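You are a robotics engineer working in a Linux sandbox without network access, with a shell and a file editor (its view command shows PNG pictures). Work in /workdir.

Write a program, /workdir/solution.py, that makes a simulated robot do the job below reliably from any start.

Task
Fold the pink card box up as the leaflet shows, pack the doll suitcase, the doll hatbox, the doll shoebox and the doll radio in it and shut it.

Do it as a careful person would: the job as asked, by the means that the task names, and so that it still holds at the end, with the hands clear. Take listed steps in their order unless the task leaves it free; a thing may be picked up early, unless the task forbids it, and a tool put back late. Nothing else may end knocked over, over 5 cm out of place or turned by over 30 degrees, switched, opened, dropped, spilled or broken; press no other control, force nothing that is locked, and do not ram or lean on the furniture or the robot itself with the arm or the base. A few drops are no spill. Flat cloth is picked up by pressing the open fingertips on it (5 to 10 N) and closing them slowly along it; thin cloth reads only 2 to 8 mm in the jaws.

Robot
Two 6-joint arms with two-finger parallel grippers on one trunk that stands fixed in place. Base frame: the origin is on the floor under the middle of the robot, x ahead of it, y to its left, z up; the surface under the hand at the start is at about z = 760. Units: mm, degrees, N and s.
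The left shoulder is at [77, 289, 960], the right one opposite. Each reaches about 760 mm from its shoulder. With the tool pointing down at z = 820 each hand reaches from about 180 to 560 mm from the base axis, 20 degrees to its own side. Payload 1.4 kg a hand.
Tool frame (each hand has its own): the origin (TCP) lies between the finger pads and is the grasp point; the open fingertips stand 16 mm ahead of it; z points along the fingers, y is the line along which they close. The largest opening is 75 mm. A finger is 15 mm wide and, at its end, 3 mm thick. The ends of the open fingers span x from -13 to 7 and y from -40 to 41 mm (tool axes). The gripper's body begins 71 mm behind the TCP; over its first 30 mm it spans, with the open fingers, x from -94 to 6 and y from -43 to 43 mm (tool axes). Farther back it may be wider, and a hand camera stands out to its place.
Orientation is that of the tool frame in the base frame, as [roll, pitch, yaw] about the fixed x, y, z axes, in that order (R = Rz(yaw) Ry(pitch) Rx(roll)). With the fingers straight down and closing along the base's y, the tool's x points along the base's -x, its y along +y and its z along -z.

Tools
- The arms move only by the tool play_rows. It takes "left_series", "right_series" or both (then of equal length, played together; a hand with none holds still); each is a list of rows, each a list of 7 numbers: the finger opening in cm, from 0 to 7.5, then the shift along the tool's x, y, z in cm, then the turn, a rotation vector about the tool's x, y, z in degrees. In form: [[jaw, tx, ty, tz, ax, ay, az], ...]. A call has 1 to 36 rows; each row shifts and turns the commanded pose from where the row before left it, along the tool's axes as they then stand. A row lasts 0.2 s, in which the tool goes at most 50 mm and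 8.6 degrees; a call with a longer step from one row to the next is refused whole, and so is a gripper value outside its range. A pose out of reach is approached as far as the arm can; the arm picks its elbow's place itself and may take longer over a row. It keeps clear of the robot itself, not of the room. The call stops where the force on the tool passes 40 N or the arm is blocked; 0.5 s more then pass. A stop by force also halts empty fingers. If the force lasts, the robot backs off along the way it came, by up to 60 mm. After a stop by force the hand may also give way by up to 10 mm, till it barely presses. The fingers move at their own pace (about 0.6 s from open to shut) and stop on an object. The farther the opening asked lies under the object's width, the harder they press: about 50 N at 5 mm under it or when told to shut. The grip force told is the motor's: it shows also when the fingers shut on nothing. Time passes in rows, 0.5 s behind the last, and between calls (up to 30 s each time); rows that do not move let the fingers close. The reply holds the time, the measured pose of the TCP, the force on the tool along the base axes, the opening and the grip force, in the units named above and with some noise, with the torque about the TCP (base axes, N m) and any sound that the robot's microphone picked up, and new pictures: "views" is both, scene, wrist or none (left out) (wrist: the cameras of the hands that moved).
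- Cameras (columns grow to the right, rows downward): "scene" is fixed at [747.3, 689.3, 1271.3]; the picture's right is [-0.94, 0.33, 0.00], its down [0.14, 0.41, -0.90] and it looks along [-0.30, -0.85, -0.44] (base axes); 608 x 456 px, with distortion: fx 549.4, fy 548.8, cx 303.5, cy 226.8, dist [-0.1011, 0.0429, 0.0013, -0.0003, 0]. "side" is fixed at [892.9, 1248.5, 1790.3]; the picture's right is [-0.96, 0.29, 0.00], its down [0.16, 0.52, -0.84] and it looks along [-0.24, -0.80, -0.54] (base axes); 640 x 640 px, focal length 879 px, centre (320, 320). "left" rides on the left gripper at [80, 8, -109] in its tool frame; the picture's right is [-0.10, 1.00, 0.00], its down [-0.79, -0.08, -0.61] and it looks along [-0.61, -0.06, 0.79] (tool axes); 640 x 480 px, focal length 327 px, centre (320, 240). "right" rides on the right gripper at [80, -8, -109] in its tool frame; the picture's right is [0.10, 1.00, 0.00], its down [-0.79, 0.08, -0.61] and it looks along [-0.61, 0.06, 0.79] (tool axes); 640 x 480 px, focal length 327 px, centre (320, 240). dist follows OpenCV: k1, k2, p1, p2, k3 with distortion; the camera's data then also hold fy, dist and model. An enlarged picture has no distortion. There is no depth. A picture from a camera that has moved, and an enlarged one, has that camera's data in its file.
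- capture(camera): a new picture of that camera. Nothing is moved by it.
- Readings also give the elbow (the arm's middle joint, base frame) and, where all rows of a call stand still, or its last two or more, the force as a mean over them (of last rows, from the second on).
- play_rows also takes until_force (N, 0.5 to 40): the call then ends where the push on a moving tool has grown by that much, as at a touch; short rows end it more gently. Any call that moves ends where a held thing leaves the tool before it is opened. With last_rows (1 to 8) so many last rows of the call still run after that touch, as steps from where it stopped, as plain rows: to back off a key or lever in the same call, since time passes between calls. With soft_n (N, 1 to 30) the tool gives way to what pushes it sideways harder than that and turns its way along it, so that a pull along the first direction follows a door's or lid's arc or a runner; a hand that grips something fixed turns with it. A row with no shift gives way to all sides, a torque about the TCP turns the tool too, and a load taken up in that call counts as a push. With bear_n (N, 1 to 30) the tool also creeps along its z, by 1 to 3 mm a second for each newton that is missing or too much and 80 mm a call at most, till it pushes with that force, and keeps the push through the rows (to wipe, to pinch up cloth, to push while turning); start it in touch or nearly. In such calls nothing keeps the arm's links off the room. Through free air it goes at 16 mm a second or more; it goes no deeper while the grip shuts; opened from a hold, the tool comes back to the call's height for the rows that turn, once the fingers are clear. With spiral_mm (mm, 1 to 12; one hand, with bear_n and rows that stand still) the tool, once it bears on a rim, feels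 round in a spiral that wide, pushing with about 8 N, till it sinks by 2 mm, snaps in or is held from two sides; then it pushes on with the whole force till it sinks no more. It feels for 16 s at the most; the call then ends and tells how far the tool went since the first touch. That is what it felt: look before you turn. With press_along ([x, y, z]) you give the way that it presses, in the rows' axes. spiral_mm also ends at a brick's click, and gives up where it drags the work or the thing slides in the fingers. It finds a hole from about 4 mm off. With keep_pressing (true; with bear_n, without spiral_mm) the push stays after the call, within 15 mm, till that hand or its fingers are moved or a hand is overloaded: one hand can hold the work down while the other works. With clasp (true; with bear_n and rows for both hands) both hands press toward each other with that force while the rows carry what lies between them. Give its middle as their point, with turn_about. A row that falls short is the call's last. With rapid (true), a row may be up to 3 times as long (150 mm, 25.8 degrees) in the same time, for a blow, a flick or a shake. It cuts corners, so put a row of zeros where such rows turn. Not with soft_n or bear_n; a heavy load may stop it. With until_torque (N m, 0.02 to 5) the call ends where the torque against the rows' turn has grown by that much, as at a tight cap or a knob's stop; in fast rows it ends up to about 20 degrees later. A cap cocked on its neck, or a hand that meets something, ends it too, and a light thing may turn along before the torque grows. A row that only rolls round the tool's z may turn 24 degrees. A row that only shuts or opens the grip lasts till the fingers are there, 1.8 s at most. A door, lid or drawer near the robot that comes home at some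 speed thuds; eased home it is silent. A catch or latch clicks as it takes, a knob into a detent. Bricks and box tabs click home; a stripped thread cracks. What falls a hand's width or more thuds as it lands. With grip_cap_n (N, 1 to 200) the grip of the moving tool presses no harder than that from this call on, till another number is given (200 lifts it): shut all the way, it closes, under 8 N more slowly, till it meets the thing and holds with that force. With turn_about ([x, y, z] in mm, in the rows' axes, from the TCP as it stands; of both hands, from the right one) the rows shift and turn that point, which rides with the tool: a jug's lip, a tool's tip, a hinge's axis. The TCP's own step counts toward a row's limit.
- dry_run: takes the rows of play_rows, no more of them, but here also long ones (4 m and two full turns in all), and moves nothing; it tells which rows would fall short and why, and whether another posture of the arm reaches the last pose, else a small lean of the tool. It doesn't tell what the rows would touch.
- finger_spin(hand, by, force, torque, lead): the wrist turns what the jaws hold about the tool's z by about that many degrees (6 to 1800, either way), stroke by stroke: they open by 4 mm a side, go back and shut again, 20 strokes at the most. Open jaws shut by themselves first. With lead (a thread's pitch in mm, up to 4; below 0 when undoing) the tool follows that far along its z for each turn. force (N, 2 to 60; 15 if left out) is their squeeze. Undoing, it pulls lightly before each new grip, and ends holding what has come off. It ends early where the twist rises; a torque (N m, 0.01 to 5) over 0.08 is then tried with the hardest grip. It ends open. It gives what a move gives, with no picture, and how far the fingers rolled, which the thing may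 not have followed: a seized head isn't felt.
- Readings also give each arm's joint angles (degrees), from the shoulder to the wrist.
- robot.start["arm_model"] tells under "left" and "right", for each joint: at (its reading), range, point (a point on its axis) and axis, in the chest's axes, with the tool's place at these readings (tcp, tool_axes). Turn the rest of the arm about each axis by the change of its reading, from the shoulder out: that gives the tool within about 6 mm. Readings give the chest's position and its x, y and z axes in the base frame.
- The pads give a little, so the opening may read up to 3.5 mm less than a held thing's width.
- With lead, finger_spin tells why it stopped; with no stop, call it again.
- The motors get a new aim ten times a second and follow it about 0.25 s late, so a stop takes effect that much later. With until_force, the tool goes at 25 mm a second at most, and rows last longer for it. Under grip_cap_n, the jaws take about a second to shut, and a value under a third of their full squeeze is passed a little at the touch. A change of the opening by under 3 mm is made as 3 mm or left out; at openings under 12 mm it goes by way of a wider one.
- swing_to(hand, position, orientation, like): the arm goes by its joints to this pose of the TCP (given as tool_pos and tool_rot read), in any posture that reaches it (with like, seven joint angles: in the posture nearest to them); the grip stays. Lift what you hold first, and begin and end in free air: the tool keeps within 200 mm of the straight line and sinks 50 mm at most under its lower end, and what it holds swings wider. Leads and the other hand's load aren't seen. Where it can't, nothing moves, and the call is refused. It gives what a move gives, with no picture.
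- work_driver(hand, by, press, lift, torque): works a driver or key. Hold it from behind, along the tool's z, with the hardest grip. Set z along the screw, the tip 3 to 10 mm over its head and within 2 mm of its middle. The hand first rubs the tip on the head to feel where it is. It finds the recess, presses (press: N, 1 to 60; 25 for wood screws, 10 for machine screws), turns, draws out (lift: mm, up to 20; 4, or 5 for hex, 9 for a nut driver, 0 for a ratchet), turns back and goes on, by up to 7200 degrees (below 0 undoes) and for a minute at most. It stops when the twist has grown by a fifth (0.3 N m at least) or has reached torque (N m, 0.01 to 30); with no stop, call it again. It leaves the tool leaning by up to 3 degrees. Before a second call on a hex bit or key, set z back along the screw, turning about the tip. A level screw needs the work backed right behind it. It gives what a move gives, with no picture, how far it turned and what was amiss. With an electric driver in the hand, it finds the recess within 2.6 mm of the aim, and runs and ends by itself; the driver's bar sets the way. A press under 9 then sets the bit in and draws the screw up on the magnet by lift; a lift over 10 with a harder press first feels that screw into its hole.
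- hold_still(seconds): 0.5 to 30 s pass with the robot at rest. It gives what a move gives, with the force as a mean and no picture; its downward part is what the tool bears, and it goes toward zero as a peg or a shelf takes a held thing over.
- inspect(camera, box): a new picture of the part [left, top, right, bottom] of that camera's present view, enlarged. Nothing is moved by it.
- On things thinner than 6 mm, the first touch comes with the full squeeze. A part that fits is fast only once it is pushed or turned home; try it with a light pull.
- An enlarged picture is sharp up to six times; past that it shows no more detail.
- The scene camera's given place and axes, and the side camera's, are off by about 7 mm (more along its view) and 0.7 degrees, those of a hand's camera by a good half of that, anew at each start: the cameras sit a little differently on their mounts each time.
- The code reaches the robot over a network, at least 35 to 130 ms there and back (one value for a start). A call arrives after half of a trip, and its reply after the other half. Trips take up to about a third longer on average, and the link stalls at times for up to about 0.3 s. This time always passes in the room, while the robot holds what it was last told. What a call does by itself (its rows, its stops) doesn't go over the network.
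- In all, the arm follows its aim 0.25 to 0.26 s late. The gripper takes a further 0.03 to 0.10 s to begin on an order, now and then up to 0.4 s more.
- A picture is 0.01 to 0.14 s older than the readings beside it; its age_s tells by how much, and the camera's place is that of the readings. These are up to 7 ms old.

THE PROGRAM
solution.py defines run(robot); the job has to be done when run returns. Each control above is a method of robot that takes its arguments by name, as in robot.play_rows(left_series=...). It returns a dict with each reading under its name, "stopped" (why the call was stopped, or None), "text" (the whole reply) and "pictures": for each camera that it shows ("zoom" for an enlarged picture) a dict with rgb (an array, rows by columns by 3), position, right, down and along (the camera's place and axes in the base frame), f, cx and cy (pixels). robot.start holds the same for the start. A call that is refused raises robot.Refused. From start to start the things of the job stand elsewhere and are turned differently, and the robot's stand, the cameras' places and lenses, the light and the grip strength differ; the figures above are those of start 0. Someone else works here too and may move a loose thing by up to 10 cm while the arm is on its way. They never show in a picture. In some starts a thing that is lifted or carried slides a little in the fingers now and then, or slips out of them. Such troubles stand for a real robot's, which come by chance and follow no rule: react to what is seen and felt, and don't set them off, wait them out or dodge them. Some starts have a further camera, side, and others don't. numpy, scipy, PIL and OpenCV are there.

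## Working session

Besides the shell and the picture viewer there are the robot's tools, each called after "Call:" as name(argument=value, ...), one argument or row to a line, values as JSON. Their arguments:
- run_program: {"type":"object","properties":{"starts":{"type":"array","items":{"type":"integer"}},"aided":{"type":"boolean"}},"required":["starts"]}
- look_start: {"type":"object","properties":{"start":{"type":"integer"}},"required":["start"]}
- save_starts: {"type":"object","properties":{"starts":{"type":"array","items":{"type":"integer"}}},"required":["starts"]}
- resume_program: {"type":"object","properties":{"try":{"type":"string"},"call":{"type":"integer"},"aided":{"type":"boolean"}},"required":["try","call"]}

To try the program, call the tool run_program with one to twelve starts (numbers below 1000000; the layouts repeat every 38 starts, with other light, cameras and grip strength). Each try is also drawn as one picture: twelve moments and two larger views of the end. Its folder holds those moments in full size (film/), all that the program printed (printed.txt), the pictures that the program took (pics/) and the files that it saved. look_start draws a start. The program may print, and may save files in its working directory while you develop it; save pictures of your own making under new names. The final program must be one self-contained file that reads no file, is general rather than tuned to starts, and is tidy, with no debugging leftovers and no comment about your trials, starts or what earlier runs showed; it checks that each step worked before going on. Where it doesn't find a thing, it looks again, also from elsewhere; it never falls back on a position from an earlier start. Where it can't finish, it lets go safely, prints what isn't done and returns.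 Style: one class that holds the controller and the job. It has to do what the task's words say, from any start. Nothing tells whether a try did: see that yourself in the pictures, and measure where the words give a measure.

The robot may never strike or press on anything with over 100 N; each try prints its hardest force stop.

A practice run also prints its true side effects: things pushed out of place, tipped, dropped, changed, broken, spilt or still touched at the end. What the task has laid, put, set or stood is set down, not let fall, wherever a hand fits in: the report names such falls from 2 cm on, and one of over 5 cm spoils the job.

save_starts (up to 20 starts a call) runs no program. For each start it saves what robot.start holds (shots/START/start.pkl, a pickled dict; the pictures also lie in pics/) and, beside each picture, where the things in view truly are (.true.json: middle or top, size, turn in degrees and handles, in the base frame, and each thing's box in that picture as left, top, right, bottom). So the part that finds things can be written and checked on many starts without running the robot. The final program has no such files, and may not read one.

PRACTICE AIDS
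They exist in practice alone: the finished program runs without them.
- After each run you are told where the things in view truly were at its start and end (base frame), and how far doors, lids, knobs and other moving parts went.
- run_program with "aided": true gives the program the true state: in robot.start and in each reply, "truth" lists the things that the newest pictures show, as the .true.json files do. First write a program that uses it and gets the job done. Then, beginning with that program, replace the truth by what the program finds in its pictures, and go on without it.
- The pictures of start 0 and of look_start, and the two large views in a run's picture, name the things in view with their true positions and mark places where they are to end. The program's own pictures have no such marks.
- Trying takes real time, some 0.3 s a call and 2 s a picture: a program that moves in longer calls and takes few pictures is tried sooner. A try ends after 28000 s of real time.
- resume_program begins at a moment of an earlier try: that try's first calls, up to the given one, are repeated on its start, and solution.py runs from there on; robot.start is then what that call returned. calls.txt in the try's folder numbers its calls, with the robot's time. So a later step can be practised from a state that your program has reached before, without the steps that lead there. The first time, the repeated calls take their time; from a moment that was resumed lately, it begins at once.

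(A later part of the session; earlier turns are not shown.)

```bash
cd /workdir; ls; ls dev; cd dev; cat st.sh; ./st.sh 083 2>&1 | head -80
```

```text
dev
m1.png
m2.png
pics
runs
shots
solution.py
src
start0
_all.py
a_geom_old13.py
a_geom_old14.py
a_geom_old15.py
a_geom_old16.py
a_geom_old17.py
ang.py
b_core_old1.py
b_core_old11.py
b_core_old12.py
b_core_old13.py
b_core_old14.py
b_core_old15.py
b_core_old16.py
b_core_old17.py
b_core_old5.py
base0.py
base1.py
c_job_old.py
c_job_old10.py
c_job_old11.py
c_job_old12.py
c_job_old13.py
c_job_old14.py
c_job_old15.py
c_job_old16.py
c_job_old17.py
c_job_old2.py
c_job_old3.py
c_job_old4.py
c_job_old5.py
c_job_old6.py
c_job_old9.py
cal_009_start25.pkl
cal_009_start34.pkl
ch1.py
ch2.py
ch3.py
ch4.py
d_dev_old1.py
e1.py
e2.py
e3.py
e4.py
ed.py
ev.py
foldcal.py
foldcal2.py
kin.py
lg.py
lib.py
lk.py
lv.py
lv2.py
m2.py
m3.py
maps
maps.py
mem.py
mis.py
mkmaps.py
mkmaps2.py
mont.py
mosaic.png
o.txt
o1.py
o2.py
o3.py
o4.py
off.py
off_old.py
offall.sh
offsum.py
old18
p1.py
p2.py
p3.py
p4.py
pk.py
qa.py
qe.py
qs.py
real
rg.py
rg_run.py
sh.sh
sp.py
spe.py
st.py
st.sh
st2.py
st3.py
sv.py
t1.py
t10.py
t11.py
t12.py
t2.py
t20.py
t21.py
t22.py
t23.py
t3.py
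t30.py
t31.py
t32.py
t33.py
t34.py
t35.py
t36.py
t37.py
t38.py
t39.py
t4.py
t40.py
t41.py
t42.py
t43.py
t44.py
t45.py
t46.py
t47.py
t48.py
t49.py
t5.py
t50.py
t51.py
t52.py
t53.py
t54.py
t55.py
t56.py
t57.py
t58.py
t59.py
t6.py
t60.py
t61.py
t62.py
t63.py
t64.py
t65.py
t66.py
t67.py
t68.py
t69.py
t7.py
t70.py
t71.py
t72.py
t73.py
t8.py
t80.py
t81.py
t82.py
t83.py
t9.py
tie.py
tk.py
tl.py
tm.py
tv.py
tw.py
upd.py
upd2.py
upds.py
upds2.py
util.py
v1.py
v2.py
vis.py
#!/bin/bash
# steps really taken, with sim time
for d in /workdir/runs/$1_start*; do echo -n "${d##*start}: "; awk '/STEP/{n=$2 substr($3,1,1); new=1} /slide from/{printf "SL%s ", $NF; new=0} /chose/&&new{printf "%s ", n; new=0} /item /&&new{printf "%s ", substr(n,1,4); new=0} /TROUBLE/{printf "!%s_%s_%s ", $3,$4,$5} match($0,/t=[0-9]+/){t=substr($0,RSTART+2,RLENGTH-2)+0; if(int(t/400)>k){k=int(t/400); printf "[%d] ", t}}' $d/log.txt | tr ' ' '\n' | uniq -c | awk '{printf "%s%s ", $2, ($1>1? "*" $1 : "")}'; echo; done
125: sideLa sideL SL10 [420] SL1 SL3 sideRa SL9 SL6 sideR rearL rearR earL [805] SL3 earR SL2 fronta frontw wingRa SL6 wingR wingLa !right_arm_would wingLa [1203] !left_arm_would SL18 wingL flapa flap SL26 SL9 SL3 [1633] SL4 backw suitcase hatbox shoebox radio SL27 [2000] lid 
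60: sideLa sideL sideRa [400] sideR rearL rearR earL earR fronta SL12 frontw wingLa wingL [800] flapa flap SL13 wingRa wingR SL1 wingR*2 !box_isn't_as SL12 [1200] backw suitcase shoebox*6 hatbox*2 radio*3 [1602] SL11 lid 
65: sideLa sideL sideRa sideR [417] rearL rearR earL earR rearL fronta frontw SL14 [811] wingLa wingL flapa flap SL6 wingRa wingR*2 SL12 [1210] backw suitcase hatbox shoebox radio lid 
67: sideLa sideRa*2 sideR sideLa [414] sideL rearR earL rearL earR fronta SL13 frontw [800] wingLa flapa flap SL10 wingL wingRa wingR SL9 backw [1205] suitcase hatbox shoebox radio lid 
68: sideLa sideL sideRa sideR [405] rearL rearR earL earR rearL*5 fronta [815] frontw !front_wall_didn't frontw wingRa SL16 wingR wingLa wingL [1200] flapa flap SL18 backw suitcase hatbox radio shoebox*3 [1612] lid !fingers_slipped_off lid 
69: sideLa sideL sideRa sideR [400] rearL rearR earL earR earL SL3 fronta frontw wingLa [802] wingRa SL18 wingL wingR !left_arm_would wingR flapa flap SL15 backw [1200] suitcase hatbox shoebox radio SL3 lid 
70: sideLa sideL sideRa sideR [410] rearL rearR earL earR rearL earR fronta frontw wingRa [802] wingR SL17 wingLa wingL flapa flap SL19 backw suitcase [1226] hatbox shoebox radio SL2 lid 
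71: sideLa sideL sideRa*2 [401] sideR rearL rearR earL rearL earR fronta frontw wingLa [804] wingL wingRa wingR SL20 flapa flap SL20 [1208] SL1*2 SL3 backw suitcase hatbox shoebox radio lid [1607] 
72: sideLa sideL sideRa sideR [404] rearL rearR earL earR rearL !box_isn't_as rearL SL1 rearL*3 earL [800] SL2 fronta frontw wingLa wingRa wingR SL18 flapa [1201] wingL flap SL15 SL4 SL5 backw suitcase hatbox !hatbox_was_not shoebox [1611] radio SL3 lid 
74: sideLa sideRa sideR [402] sideLa SL4 sideL rearL rearR earL earR rearL earL rearL [809] fronta SL16 frontw wingLa wingL flapa flap [1203] SL9 wingRa wingR SL9 backw suitcase hatbox shoebox radio !radio_has_moved radio [1603] lid 
75: sideLa sideL sideRa SL1 [410] SL1 sideR rearL rearR earL*3 SL2 earR SL1 fronta [812] frontw wingLa wingRa SL20 wingL wingR flapa flap [1200] wingR SL21 backw suitcase hatbox shoebox radio SL14 [1608] lid 
```

```bash
cd /workdir/runs; ls 083_start71 083_start125 | head -120 | tr '\n' ' '; echo; grep -n "slide from\|room\|trim" 083_start71/log.txt | head -40; echo; grep -n "slide from\|room\|trim" 083_start125/log.txt | head -60; cat ../dev/v1.py
```

```text
083_start125: at1029.pkl at1091.pkl at1121.pkl at1153.pkl at1177.pkl at1209.pkl at1250.pkl at1285.pkl at1318.pkl at1357.pkl at1417.pkl at174.pkl at205.pkl at248.pkl at278.pkl at306.pkl at332.pkl at362.pkl at388.pkl at414.pkl at454.pkl at482.pkl at514.pkl at540.pkl at572.pkl at601.pkl at631.pkl at663.pkl at715.pkl at747.pkl at774.pkl at807.pkl at834.pkl at869.pkl at927.pkl at960.pkl at990.pkl calls.txt film film.png log.txt look001.pkl look002.pkl look003.pkl look004.pkl look005.pkl look006.pkl look007.pkl look008.pkl look009.pkl look010.pkl look011.pkl look012.pkl look013.pkl look014.pkl look015.pkl look016.pkl look017.pkl look018.pkl look019.pkl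 look020.pkl look021.pkl look022.pkl look023.pkl look024.pkl look025.pkl look026.pkl look027.pkl look028.pkl look029.pkl look030.pkl look031.pkl look032.pkl look033.pkl look034.pkl look035.pkl look036.pkl look037.pkl look038.pkl look039.pkl look040.pkl look041.pkl look042.pkl look043.pkl look044.pkl look045.pkl look046.pkl look047.pkl look048.pkl look049.pkl look050.pkl look051.pkl look052.pkl look053.pkl look054.pkl look055.pkl look056.pkl look057.pkl look058.pkl look059.pkl look060.pkl look061.pkl look062.pkl look063.pkl look064.pkl look065.pkl look066.pkl look067.pkl look068.pkl look069.pkl look070.pkl look071.pkl look072.pkl look073.pkl look074.pkl look075.pkl look076.pkl look077.pkl look078.pkl 
288:   slide from [346.9 -99.6 198.5] to [ 469.2 -273.7  398.5] tilt 7 in 20
366:   slide from [ 468.8 -277.4  397.5] to [ 358.2 -117.2  557.5] tilt 7 in 20
401:   slide from [ 357.5 -115.1  557.3] to [357.5 -97.1 557.3] tilt 7 in 1
419:   slide from [356.6 -94.  557.2] to [ 356.6 -112.   557.2] tilt 7 in 1
437:   slide from [ 355.4 -112.4  556.7] to [319.4 -58.4 556.7] tilt 7 in 3

58:   slide from [ 259.5 -172.   199.3] to [ 334.1 -146.1  227.1] tilt 0 in 10
74:   slide from [ 329.5 -146.8  226.6] to [ 319.9 -158.4  576.6] tilt 0 in 1
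92:   slide from [ 319.4 -158.5  577.4] to [ 315.5 -180.2  932.9] tilt 0 in 3
123:   slide from [ 315.9 -180.2  933.3] to [ 341.  -153.3  938.9] tilt 0 in 9
139:   slide from [ 337.4 -151.9  939.1] to [ 334.9 -174.8 1276.9] tilt 0 in 6
220:   slide from [ 330.8 -173.6 1277.1] to [ 308.  -190.5 1607.1] tilt 0 in 3
254:   slide from [ 306.9 -188.3 1607.4] to [ 304.  -187.3 1627.4] tilt 0 in 2
338:   slide from [ 302.1 -187.4 1626.8] to [ 320.8 -118.8 1656.8] tilt 7 in 6
408:   slide from [ 318.1 -122.4 1656.9] to [ 423.5 -352.1 1836.9] tilt 7 in 18
497:   slide from [ 419.9 -353.5 1835.9] to [ 313.1 -204.2 1975.9] tilt 7 in 26
526:   slide from [ 310.5 -205.  1975.7] to [ 367.7 -120.8 2320.2] tilt 7 in 9
546:   slide from [ 366.5 -116.8 2320.4] to [ 295.5  -94.5 2350.4] tilt 7 in 3
568:   slide from [ 290.3  -95.7 2350.2] to [ 308.3 -167.7 2350.2] tilt 7 in 4
687:   slide from [ 306.4 -165.6 2350. ] to [ 302.2 -140.8 2520. ] tilt 7 in 27
from off import *
ims=[]
for a in sys.argv[2:]:
    s,call=map(int,a.split(':')); c=real(sys.argv[1],s,call); ims.append(draw(c))
montage(ims,2,'/workdir/m1.png')
```

```bash
cd /workdir/src; wc *.py | tail -40; cat c_job.py
```

```text
   588   4192  28922 a_geom.py
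   884   6411  53448 b_core.py
  1066   8163  68700 c_job.py
   134    783   7394 d_dev.py
    15     75    753 e1.py
    10     62    424 e10.py
     6     16    205 e11.py
    16     83    672 e12.py
     8     28    280 e13.py
    39    184   1790 e14.py
    27    149   1309 e15.py
    14     47    637 e16.py
     6     12    213 e17.py
    15     83    641 e18.py
     4      3     38 e19.py
    43    306   2062 e2.py
    23    210   1452 e20.py
    13     65    539 e21.py
     5      8     90 e22.py
    34    161   1547 e23.py
    25     82    823 e24.py
    43    304   2689 e25.py
    41    226   2136 e26.py
    37    163   1413 e27.py
    11     26    264 e28.py
    28    218   1322 e3.py
    30    294   1888 e4.py
    16    107    811 e5.py
    16    199   1258 e6.py
    13     47    481 e7.py
    15     90    652 e8.py
     6     15    188 e9.py
  3231  22812 185041 total

    # ------------------------------------------------------------ choosing poses

    def options(self, hand, move, count):
        """The best of a move's variants that this hand can do: their numbers, joint readings and merits."""
        move.axes = np.broadcast_to(move.axes, move.places.shape + (3,))
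        q, room = self.joints(hand, move.places, move.axes)
        room = room.min(1)
        merit, reached = move.merit + .3 * np.minimum(room, 18), np.nonzero(room > 5)[0]
        for failed in self.failed[hand]:
            merit -= 7 * np.exp(-((q[:, 1] - failed) ** 2).sum(1) / 40 ** 2)
        for k, load in getattr(move, 'loads', {}).items():
            extra = self.push(hand, q[reached, k], load)
            give = shift_by(hand, q[reached, k], extra) / GIVE
            merit[reached] -= 12 * np.maximum(give - .8, 0)
            room[reached] *= (give < 1.3) & (joint_room(q[reached, k] + extra) > 2)
        order, slacks = np.argsort(self.random.normal(size=len(room)) * (1 + count / 50) - merit), np.full(len(room), 8.)
        order, found = order[room[order] > 5], np.zeros(0, int)
        for first in range(0, min(len(order), 1500), 4 * count):
            keep = order[first:first + 4 * count]
            for k, (jaw, shape) in enumerate(zip(move.jaws, move.shapes)):
                if len(keep):
                    gaps = self.gaps(hand, q[keep, k], jaw, shape, skip=('arm', *move.skip))
                    slack = np.min([gap for name, gap in gaps.items() if name not in move.touch], 0)
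                    slacks[keep] = np.minimum(slacks[keep], slack)
                    keep = keep[(slack > 1.5) & (np.min(list(gaps.values()), 0) > -3)]
            for k, load in getattr(move, 'loads', {}).items():
                keep = keep[self.beam_gap(hand, q[keep, k] + self.push(hand, q[keep, k], load)) > 4]
            if hasattr(move, 'beside'):
                apart = self.apart(hand, q[keep, -3:, None], 0, move.beside, 74).min((1, 2))
                merit[keep] += .3 * np.minimum(apart - 20, 0)
                keep = keep[apart > -15]
            found = np.r_[found, keep]
            if len(found) >= count:
                break
        merit += .5 * (slacks - 8)
        found = found[np.argsort(-merit[found])][:count]
        return found, q[found], merit[found]

    def pins(self, region):
        """A move in which the shut fingers come down between two corners, on flat card or on the front wall's top."""
        axes = self.leans(50, 9000 if region == RIM else 2500)
        spots = np.c_[self.random.uniform(*region, (len(axes), 2)), np.full(len(axes), 51. if region == RIM else 3.)]
        tips = foremost(axes, -Z) + np.outer(-2 * np.sign(axes[:, 2, 1]), Y)
        under = [name for name in NAMES if panel_gap(self.shape(), name, spots).min() < 8 and (region == RIM or abs(self.angle(name)) < 20)]
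        merit = -.1 * acos(-axes[:, 2, 2]) - .02 * np.linalg.norm(spots[:, :2] - np.mean(region, 0), axis=1)
        return SimpleNamespace(places=(spots - apply(axes, tips))[:, None] + [30 * Z, 0 * Z], axes=axes[:, None].repeat(2, 1),
                               merit=merit, jaws=[0, 0], touch=('table', *under), skip=(), spot=spots, tip=tips)

    def holds(self, move):
        """Ways to hold the box down in a move's region, while it goes through its shapes."""
        held = move.shapes[:getattr(move, 'release', None)]
        shapes = [self.shape(), *held[::-max(1, len(held) // 5)]]
        keys, ways = np.minimum(range(len(shapes)), 1), [self.pins(move.region)]
        if self.hold and np.array_equal(np.clip(self.hold.spot[:2], *move.region), self.hold.spot[:2]):
            ways.insert(0, varied(self.hold, merit=np.array([6.]), places=self.hold.places[None], axes=self.hold.axes[None], kept=True))
        return [varied(way, places=way.places[:, keys], axes=way.axes[:, keys], shapes=shapes, jaws=0 * keys, loads={1: move.press})
                for way in ways]

    def card_clear(self, poses, move):
        """For each pose of the box, whether the card that a move raises stays clear of the things around."""
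        points, now = np.array([card_points(shape) for shape in move.shapes[::-2]]), card_points(self.shape())
        points = points[points[..., 2] > now[:, 2] + 12][::3]
        return (self.field[cells(in_room(poses, points))] > 0).all(1)

    def choose(self, moves):
        """The best hand and variant among some moves, its joint readings, and the other hand's hold if one is needed."""
        @lru_cache(None)
        def helps(hand, k):
            ways = [way for way in self.holds(moves[k]) if getattr(way, 'hand', hand) == hand]
            return [(way, *self.options(hand, way, 200 // len(ways))) for way in ways]

        @lru_cache(None)
        def sequels(hand, k):
            return self.options(hand, moves[k].sequel, 60)[1]

        choices, best = [], (-np.inf,)
        for k, move in enumerate(moves):
            for hand in [*getattr(move, 'hands', SIDE)] * int(self.card_clear(self.x[None, BOX], move)[0]):
                choices += [(merit, hand, k, number, q) for number, q, merit in zip(*self.options(hand, move, 24))]
        for merit, hand, k, number, q in sorted(choices, key=lambda choice: -choice[0]):
            move, other = moves[k], OTHER[hand]
            if not hasattr(move, 'region'):
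                return hand, variant(move, number), q, None
            if hasattr(move, 'sequel') and (self.apart(hand, q[-3:-1, None, None], 74, sequels(other, k), 0).min((0, 2)) > 8).sum() < 4:
                continue
            for way, held, held_q, held_merit in helps(other, k):
                both = merit + held_merit + 4
                if hasattr(move, 'out'):
                    both -= .1 * abs(np.cross(np.reshape(way.spot, (-1, 3))[held] - move.places[number, 1], move.out)[:, 2])
                both = self.side_by_side(hand, move, q, held_q, both, best[0] + 1)
                if both.max(initial=-np.inf) > best[0]:
                    hold = self.hold if hasattr(way, 'kept') else varied(variant(way, held[both.argmax()]), hand=other)
                    best = both.max(), hand, variant(move, number), q, hold
        if len(best) == 1:
            raise OutOfReach('no pose of the arms reaches the place')
        return best[1:]

    def side_by_side(self, hand, move, q, held_q, merit, least):
        """The merits of holds during a move, lowered where the arms come close; holds under the least are ruled out.
        The robot also keeps apart the poses that the arms are sent to in order to push."""
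        held_q = np.concatenate([held_q[:, :2], held_q[:, 1:2] + self.push(OTHER[hand], held_q[:, 1:2], move.press)], 1)
        last = getattr(move, 'release', len(q)) - 1
        poses = [(k, q[k], 0) for k in (0, *range(last, 0, -2))] + \
                [(k, q[k] + self.push(hand, q[k], load), 5) for k, load in getattr(move, 'loads', {}).items()]
        lowered = merit.copy()
        for k, pose, ease in poses:
            rest = lowered > least
            if rest.any():
                apart = (self.apart(hand, pose, move.jaws[k], held_q[rest][:, [1, 2] if k else [0, 0]], 0) + [ease, 5]).min(1)
                lowered[rest] = np.where(apart > 5, np.minimum(lowered[rest], merit[rest] - 4 + .2 * apart), -np.inf)
        return np.where(lowered > least, lowered, -np.inf)

    def arrange(self, moves):
        """Chooses a hand and a variant among some moves, holds the box with the other hand if the move asks for
        that, and brings the hand to the move's first pose."""
        hand, move, q, hold = self.choose(moves)
        self.failed[hand].append(q[1])
        self.bent.update(self.unsure)
        ends = {hand: (q[0], move.jaws[0])}
        if hold is None or hold is not self.hold:
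            self.unpin()
            if hold:
                ends[hold.hand] = self.joints(hold.hand, hold.places[0], hold.axes[0])[0], 0
                self.failed[hold.hand].append(ends[hold.hand][0])
            elif self.apart(hand, q, 75, self.reading(OTHER[hand]), 75).min() < 25:
                ends[OTHER[hand]] = PARK, self.jaw[OTHER[hand]]
        self.bring(ends)
        self.confirm(*self.unsure)
        if hold:
            self.pin(hold, move.press)
        return hand, move

    def confirm(self, *names):
        """Makes sure that the box and these of its creases are still as they were when a move was planned."""
        pose, angles = self.x[BOX], self.angles()
        quality, _ = self.update(self.snapshots(), [], names)
        if quality < 0 or (abs(self.x[BOX] - pose) > [9, 9, 4]).any() or abs(self.angles() - angles).max() > 12:
            raise Moved("the box isn't as it was")

    def bring(self, ends, margin=10):
        """Takes the hands to their joint readings and openings, one after the other, parking one if it is in the way."""
        orders = [[(hand, *ends[hand]) for hand in order] for order in permutations(ends)]
        parked = {hand: (hand, PARK, self.jaw[hand]) for hand in ends}
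        orders += [[parked[order[-1][0]], *order] for order in orders] + \
                  [[parked[step[0]] for step in order] + order for order in orders if len(order) > 1]
        for (more, tries), order in product(((12, 0), (12, 60), (0, 60), (0, 400)), orders):
            state, ways = {hand: (self.reading(hand), self.opening(hand)) for hand in SIDE}, []
            for hand, end, jaw in order:
                opening, other = max(jaw, state[hand][1]), state[OTHER[hand]]
                up, down = (self.raised(hand, q, opening, other) for q in (state[hand][0], end))
                way = self.apart(hand, end, opening, *other) > 3 and self.way_between(hand, up, down, opening, margin + more, other, tries)
                if not way:
                    break
                state[hand] = end, jaw
                ways.append([up, *way, end])
            else:
                for (hand, _, jaw), way in zip(order, ways):
                    self.travel(hand, way, jaw)
                return
        raise Trouble('the arms find no free way')

    def pin(self, hold, press):
        """Presses the box on the table with a force."""
        hand, place, tip = hold.hand, hold.places[1], hold.tip
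        if not self.hold:
            place = place + self.lead(hand, [place + 9 * Z], [0 * Z], tip) * [1, 1, .5]
            self.follow(hand, [place - Z] * 3, forces=[-2 * Z, press * Z * .6, press], tip=tip, step=6)
        if np.linalg.norm(self.force[hand] - press) > 1:
            self.follow(hand, self.tool(hand, self.goal[hand])[0], forces=press, tip=tip)
        self.hold, hold.press = hold, press
        if self.point(hand, tip)[2] < hold.spot[2] - 14 + .7 * press[2]:
            raise Trouble('the fingers slipped off the wall')

    def unpin(self):
        hold, self.hold = self.hold, None
        if hold:
            place = self.tool(hold.hand, self.goal[hold.hand])[0]
            self.follow(hold.hand, [place, place + 33 * Z], tip=hold.tip, step=9)

    # ------------------------------------------------------------ folding

    def upright(self, across, lean, pitch=35, count=1500):
        """Tool axes whose fingers close along a level direction and lean toward it, and the finger on that side."""
        side = self.random.choice([-1., 1.], count)
        y = np.outer(side, across)
        pitches = self.random.uniform(-pitch, pitch, count)
        axes = about(np.cross(Z, across), self.random.uniform(*lean, count)) @ about(across, pitches) @ \
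            np.stack([np.cross(y, -Z), y, 0 * y - Z], -1)
        return axes, side, -.1 * abs(pitches)

    def edge_stroke(self, name, top, press=0, back=30):
        """A move in which the outer finger's pad leads a panel's free edge from the table up and over. Then it goes back
        beyond the upright; from 27 mm on, the inner finger draws the panel with it."""
        (_, point, axis, *_), (length, along, region) = PANELS[name], STROKES[name]
        out, angles = np.cross(Z, axis), np.r_[0, 0, np.linspace(np.clip(self.angle(name), 8, 60), 78, 6), 90, 103, 120, 135, 150, 176]
        angles = np.r_[angles[angles < top - 4], top]
        axes, side, merit = self.upright(out, (4, 8))
        jaws = np.interp(angles, [45, 90], [60, 30])
        tips = foremost(axes, -Z)[:, None] + np.multiply.outer(np.outer(side, jaws / 2), Y)
        shift = self.random.uniform(*along, len(axes))
        radial, normal = (np.outer(f(angles), out) + np.outer(g(angles), Z) for f, g in ((cos, sin), (sin, lambda a: -cos(a))))
        path = point + 1.5 * normal + radial * np.where(angles < 82, length, length - 11)[:, None] \
            - np.outer(np.where(angles < 82, np.minimum(length * sin(angles), 7 + angles / 10), 0), Z + .1 * out)
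        path[:2] += [5 * out + 30 * Z, 5 * out]
        return SimpleNamespace(places=path + np.outer(shift, abs(axis))[:, None] - apply(axes[:, None], tips), axes=axes[:, None],
                               jaws=jaws, tips=tips, shapes=[self.shape()] * 2 + [self.shape(**{name: a}) for a in angles[2:]],
                               merit=merit - .03 * abs(shift - np.mean(along)), touch=('table', PANELS[name][0], 'base'),
                               skip=[other for other in NAMES if name in carriers(other)], angles=angles[2:], out=out, length=length,
                               name=name, region=region, press=TORQUE / length * out - 24 * Z, squash=press, back=back,
                               loads={1: -2.1 * TORQUE / length * out, 4: -2 * TORQUE / length * out, -1: -.8 * press * Z})

    def lift_edge(self, hand, move):
        """Lifts a panel that lies flat by the friction of a fingertip on its edge."""
        out, tip, length, angle, force = move.out, move.tips[0], move.length, 0, np.linalg.norm(move.loads[1])
        self.follow(hand, move.places[1] - [0 * Z, Z], move.axes[1], forces=[0 * Z, -2.5 * Z], tip=tip, step=5)
        self.follow(hand, self.stay(hand), forces=-force * out - 4.5 * Z, tip=tip)
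        start, hinge = self.stay(hand), self.point(hand, tip) - length * out
        for goal in range(12, 80, 9):
< truncated lines 253-850 >
...s = move.places[keep[:count]], axes[keep[:count]]
            for hand, part in product(getattr(move, 'hands', SIDE), np.array_split(np.arange(len(poses)), len(poses) // 500 + 1)):
                pose, number = part.repeat(len(places)), np.tile(np.arange(len(places)), len(part))
                for k in keys:
                    place, tool = apply(turns[pose], places[number, k]) + np.c_[poses[pose, :2], 0 * pose + TABLE], turns[pose] @ axes[number, k]
                    good = inverse(hand, place, tool)[1] > 9
                    for *centre, radius in BULK:
                        good[good] = self.field[cells(place[good] + tool[good] @ centre)] > radius
                    pose, number = pose[good], number[good]
                found[hand] += np.bincount(pose, np.exp(.25 * move.merit[keep[number]]), len(poses))
        return found

    def chances(self, poses, moves):
        """For each pose of the box, a rough chance that the arms can do one of these moves."""
        def chance(*moves, count=90):
            return {hand: found / (found + 1.5) for hand, found in self.within_reach(poses, moves, count).items()}

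        def with_help(move):
            helps = [chance(*self.holds(move), count=50)] + [chance(move.sequel) for _ in range(hasattr(move, 'sequel'))]
            both = [able * np.prod([other[OTHER[hand]] for other in helps], 0) for hand, able in chance(move).items()]
            return np.max(both, 0) * self.card_clear(poses, move)

        if not moves or hasattr(moves[0], 'anywhere'):
            return np.ones(len(poses))
        return np.max([with_help(move) for move in moves] if hasattr(moves[0], 'region') else list(chance(*moves).values()), 0)

    def ways(self, stride, tilt):
        """A lattice of poses of the box, with so many mm between them, and what it costs to slide it to each."""
        points, lifted = card_points(self.shape()), card_points(tilted(self.shape(), tilt))
        middle = (points.max(0) + points.min(0)) / 2 * [1, 1, 0]
        steps = np.stack(np.meshgrid(*[np.arange(-16, 17) * stride] * 2, np.arange(0, 360, stride / 1.8), indexing='ij'), -1)
        poses = (self.x[BOX] + steps).reshape(-1, 3)
        poses[:, :2] += (about(Z, self.x[2]) @ middle - about(Z, poses[:, 2]) @ middle)[:, :2]
        origin = np.ravel_multi_index((16, 16, 0), steps.shape[:3])
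        room, near = np.full(len(poses), -1.), np.arange(len(poses))
        hits = (self.room_gaps(in_room(self.x[None, BOX], lifted)) == 0).sum()
        for every in (23, 5, 1):
            near = near[at_poses(lambda places: (self.field[cells(places)] == 0).sum(1), poses[near], lifted[::every]) <= hits]
        room[near] = at_poses(lambda places: (gaps := self.room_gaps(places)).min(1) - (gaps == 0).sum(1), poses[near], lifted)
        near = near[room[near] >= -hits]
        feet = in_room(poses[near], np.c_[PANELS['base'][3] * .8, np.zeros(4)])
        room[near] = np.minimum(room[near], self.table[cells(feet[..., :2])].min(1))
        grips = sum(self.within_reach(poses[near], self.wall_grips([]), 40).values())
        toll = np.full(len(poses), np.inf)
        toll[near] = (np.maximum(22 - room[near], 0) / 5) ** 3 + 12 / (grips + .01)
        toll, cost = toll.reshape(steps.shape[:3]), np.full(steps.shape[:3], np.inf)
        cost.flat[origin], strides = 0, np.linalg.norm(np.indices((3, 3, 3)) - 1, axis=0)
        for _ in range(45):
            cost = np.minimum(cost, ndimage.grey_erosion(cost, structure=-strides, mode='wrap') + toll)
        return poses, cost

    def make_room(self, groups):
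        """Slides the box to a pose in which a step of the first group can be done, and as many later steps as may be.
        Tilted on its front edge, its lid clears low things. Where room is short, the margins around these are trimmed."""
        self.unpin()
        tilt = 7 * (self.angle('front') > 70)
        for stride, trim, breadth in ((18., 0, 3000), (18., 0, 12000), (9., 0, 12000), (8., 4, 12000), (10., 6, 12000)):
            self.field = distance_field(self.heights * ((self.heights > 12) | (inside(self.heights > 0) > CELL * trim)))
            poses, cost = self.ways(stride, tilt)
            node = self.best_place(groups, poses, cost, breadth)
            if node is not None:
                return self.slide(poses[self.way_back(cost, node)], tilt)
        raise Trouble('the box has no place where the arms reach it')

    def best_place(self, groups, poses, cost, breadth):
        """The pose of a lattice in which the most steps can be done in a row, if there is one."""
        near = np.nonzero((cost.ravel() < 900) & (cost.ravel() > 0))[0]
        room = at_poses(lambda places: np.minimum(self.room_gaps(places), self.table[cells(places[..., :2])] + 15).min(1),
                        poses[near], card_points(self.shape()))
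        merit, chance, job = np.minimum(room, 30) / 15 - cost.flat[near] / 60, np.minimum(room / 8, 1), self.supposing()
        for group in groups:
            keep = np.argsort(-merit - 6 * chance)[:breadth if group is groups[0] else 1200]
            near, merit, chance = near[keep], merit[keep], chance[keep]
            if chance.max(initial=0) < .05:
                break
            for rank, row in enumerate(-np.sort([-job.chances(poses[near], step.moves(job)) for step in group], 0)):
                chance = chance * row
                merit = merit + chance + (np.log(chance + 1e-9) if group is groups[0] and rank == 0 else 0)
            job = job.supposing(**{name: angle for step in group for name, angle in step.after.items()})
        best = 0, None
        for _ in range(min(10, len(near))):
            node = near[merit.argmax()]
            best = max(best, (self.supposing(poses[node]).steps_in_reach(groups), node), key=lambda pair: pair[0])
            if best[0] >= min(sum(map(len, groups)), (chance > .3).sum() * 99 + len(groups[0])):
                break
            merit -= 3 * np.exp(-(((poses[near] - poses[node]) / [40, 40, 15]) ** 2).sum(1))
        return best[1]

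    def steps_in_reach(self, groups):
        """How many steps can be done in a row where the box stands."""
        job, count = self, 0
        for group in groups:
            able = [job.can(step) for step in group]
            count += sum(able)
            if not all(able):
                break
            job = job.supposing(**{name: angle for step in group for name, angle in step.after.items()})
        return count

    def can(self, step):
        try:
            return bool(self.choose(step.moves(self)))
        except OutOfReach:
            return False

    @staticmethod
    def way_back(cost, node):
        """The lattice's poses on the cheapest way to one of them."""
        way, moves = [node], np.indices((3, 3, 3)).reshape(3, -1) - 1
        while cost.flat[way[0]] > 0:
            around = np.ravel_multi_index(np.array(np.unravel_index(way[0], cost.shape))[:, None] + moves, cost.shape, mode='wrap')
            way.insert(0, around[np.where(around == way[0], np.inf, cost.flat[around] + np.linalg.norm(moves, axis=0)).argmin()])
        return way[1:]

    def shift_box(self, pose):
        """Takes it that the box has come to a pose, with the items in it."""
        frames = {name: self.item_frame(name) for name in self.items if self.packed(name)}
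        self.x[BOX] = pose
        for name, (axes, foot) in frames.items():
            self.put(name, foot, atan2(axes[1, 0], axes[0, 0]))

    def slide(self, poses, tilt):
        """Slides the box through poses on the table, as far as one grip goes at a time."""
        while len(poses):
            (axes, origin), frames = self.box_frame(), self.shape()
            steps = [(np.eye(3), 0 * Z)] + [(axes.T @ new, (place - origin) @ axes) for new, place in map(self.box_frame, poses)]

            def grips(count):
                shapes = [(step, tilted(frames, tilt)) for step in steps[:count + 1]] + [(steps[count], frames)]
                return self.wall_grips([(swing @ turns, shifts @ swing.T + shift) for (swing, shift), (turns, shifts) in shapes])

            reached = [np.cumprod(self.joints(hand, move.places[:500], move.axes[:500])[1] > 9, 1).sum(1) - 3
                       for move in grips(len(poses)) for hand in SIDE]
            for count in range(np.clip(np.sort(np.ravel(reached))[-15], 1, len(poses)), 0, -1):
                try:
                    hand, move = self.arrange(grips(count))
                    break
                except OutOfReach:
                    continue
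            else:
                raise Trouble('no hand can slide the box on')
            self.follow(hand, move.places[1], move.axes[1], step=7)
            lag = self.lead(hand, move.places[1:2], [0 * Z], TIP)
            self.clamp(hand, 0)
            self.follow(hand, move.places[2:-1] + lag, move.axes[2:-1], step=8)
            lag = self.lead(hand, move.places[-2:-1], [0 * Z], TIP, offset=lag)
            self.follow(hand, move.places[-1] + lag * [1, 1, .5], move.axes[-1])
            self.shift_box(poses[count - 1])
            poses = poses[count:]
            self.let_go(hand)
            self.doubt(BOX, [8, 8, 3])
            self.look()

    # ------------------------------------------------------------ the job

    def steps(self):
        """The job, in groups of steps. The steps of a group may be taken in any order, unless one needs another."""
        def task(name, done, moves, action, needs=None, **after):
            return SimpleNamespace(name=name, done=done, moves=moves, action=action, needs=needs, after=after, tries=0, passed=False)

        def fold(name, least, rest, moves, action, title='', **more):
            def done():
                step.passed = self.angle(name) >= (.75 * least if step.passed else least)
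                return step.passed or any(map(self.packed, self.items))

            step = task(name + title, done, lambda job: moves(job, step.tries), action, name + ' ajar' if not title else None, **{name: rest}, **more)
            return step

        def ajar(name):
            return fold(name, 4.5, 10, lambda job, tries: job.ajar_moves(name, tries), self.set_ajar, ' ajar')

        def pack(name):
            return task(name, lambda: self.packed(name) and name not in self.fallen, lambda job: job.pack_moves(name),
                        lambda moves, _: (self.rake if moves and hasattr(moves[0], 'way') else self.carry)(moves))

        sides = [fold(name, 76, 90, lambda job, _, name=name: [job.edge_stroke(name, 176, 32)], self.fold_flat) for name in ('sideL', 'sideR')]
        ears = [fold(name, 78, 90, lambda job, _, name=name: [job.ear_move(name)], self.fold_ear) for name in ('rearL', 'rearR', 'earL', 'earR')]
        roll = task('front wall', lambda: self.clicks > 1 and self.angle('front') > 75, lambda job: [job.tab_move() if job.angle('front') > 80 else job.roll_move()],
                    self.roll_front, 'front ajar', front=90, top=81, inner=99)
        wings = [fold(name, 86, 95, lambda job, _, name=name: [job.edge_stroke(name, 176, 15, 8)], self.fold_flat) for name in ('wingL', 'wingR')]
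        flap = fold('flap', 42, 55, lambda job, tries: [job.edge_stroke('flap', 108 + 8 * tries)], self.fold_flat)
        back = task('back wall', lambda: self.angle('back') > (12 if self.angle('lid') < 42 else 73), lambda job: job.back_moves(),
                    self.break_back, back=28, lid=2)
        lid = task('lid', lambda: self.angle('back') + self.angle('lid') > 175,
                   lambda job: [job.press_move() if job.angle('back') + job.angle('lid') > 165 else job.lid_move()],
                   lambda moves, tries: (self.shut_lid if hasattr(moves[0], 'sequel') else self.press_lid)(moves, tries), back=90, lid=90)
        return [sides + [ajar('sideL'), ajar('sideR')], ears, [ajar('front'), roll],
                wings + [flap, ajar('wingL'), ajar('wingR'), ajar('flap')], [back], [pack(name) for name in ITEMS], [lid]]

    def advance(self, groups):
        """Takes a step of the first group, or moves the box so that one can be taken."""
        for step in 3 * sorted(groups[0], key=lambda step: step.tries):
            if step.tries == 7:
                raise GivenUp(f'the {step.name} did not come right')
            with suppress(OutOfReach):
                self.trace('STEP', step.name)
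                self.unsure = list(step.after)
                step.action(step.moves(self), step.tries)
                step.tries += 1
                if step.done():
                    self.failed = {hand: [] for hand in SIDE}
                return
        self.unsure = []
        self.make_room(groups)

    def withdraw(self):
        """Lets go and lifts the hands off the work."""
        hold, self.hold = self.hold, None
        for hand in sorted(SIDE, key=lambda hand: bool(hold) and hand == hold.hand):
            if self.tool(hand)[0][2] < 90 or self.clearance(hand, self.reading(hand), self.opening(hand), skip=('arm',)) < 3:
                with suppress(Stopped):
                    self.follow(hand, self.stay(hand))
                    place, axes = self.tool(hand)
                    if self.opening(hand) > 2:
                        self.clamp(hand, min(self.opening(hand) + 18, 75))
                    self.follow(hand, [place + 12 * (Z - axes[:, 2]), place + 60 * Z - 25 * axes[:, 2]], step=7)

    def work(self):
        """Takes the steps until all are done. One that has come undone is taken again."""
        def to_do():
            left = [[step for step in group if not step.done()] for group in groups]
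            names = [step.name for group in left for step in group]
            return [part for group in left for later in (False, True) if (part := [step for step in group if (step.needs in names) == later])]

        groups, troubles, upset = [], 0, False
        try:
            self.look_around()
            groups = self.steps()
            for _ in range(120):
                try:
                    if upset:
                        self.withdraw()
                        self.look(**{name: self.angle(name) for name in self.unsure})
                        upset = False
                    if not to_do():
                        break
                    self.advance(to_do())
                except Trouble as trouble:
                    print(trouble)
                    troubles, upset = troubles + (.3 if isinstance(trouble, Moved) else 1), True
                    if troubles > 16:
                        raise GivenUp('too much goes wrong') from trouble
        except (GivenUp, Trouble) as trouble:
            print(trouble)
            self.withdraw()
        with suppress(Trouble):
            self.unpin()
            self.bring({hand: (PARK, 75) for hand in SIDE})
        left = [step.name for group in to_do() for step in group] if groups else ['everything']
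        print('not done: ' + ', '.join(left) if left else 'the box is folded, packed and shut')
```

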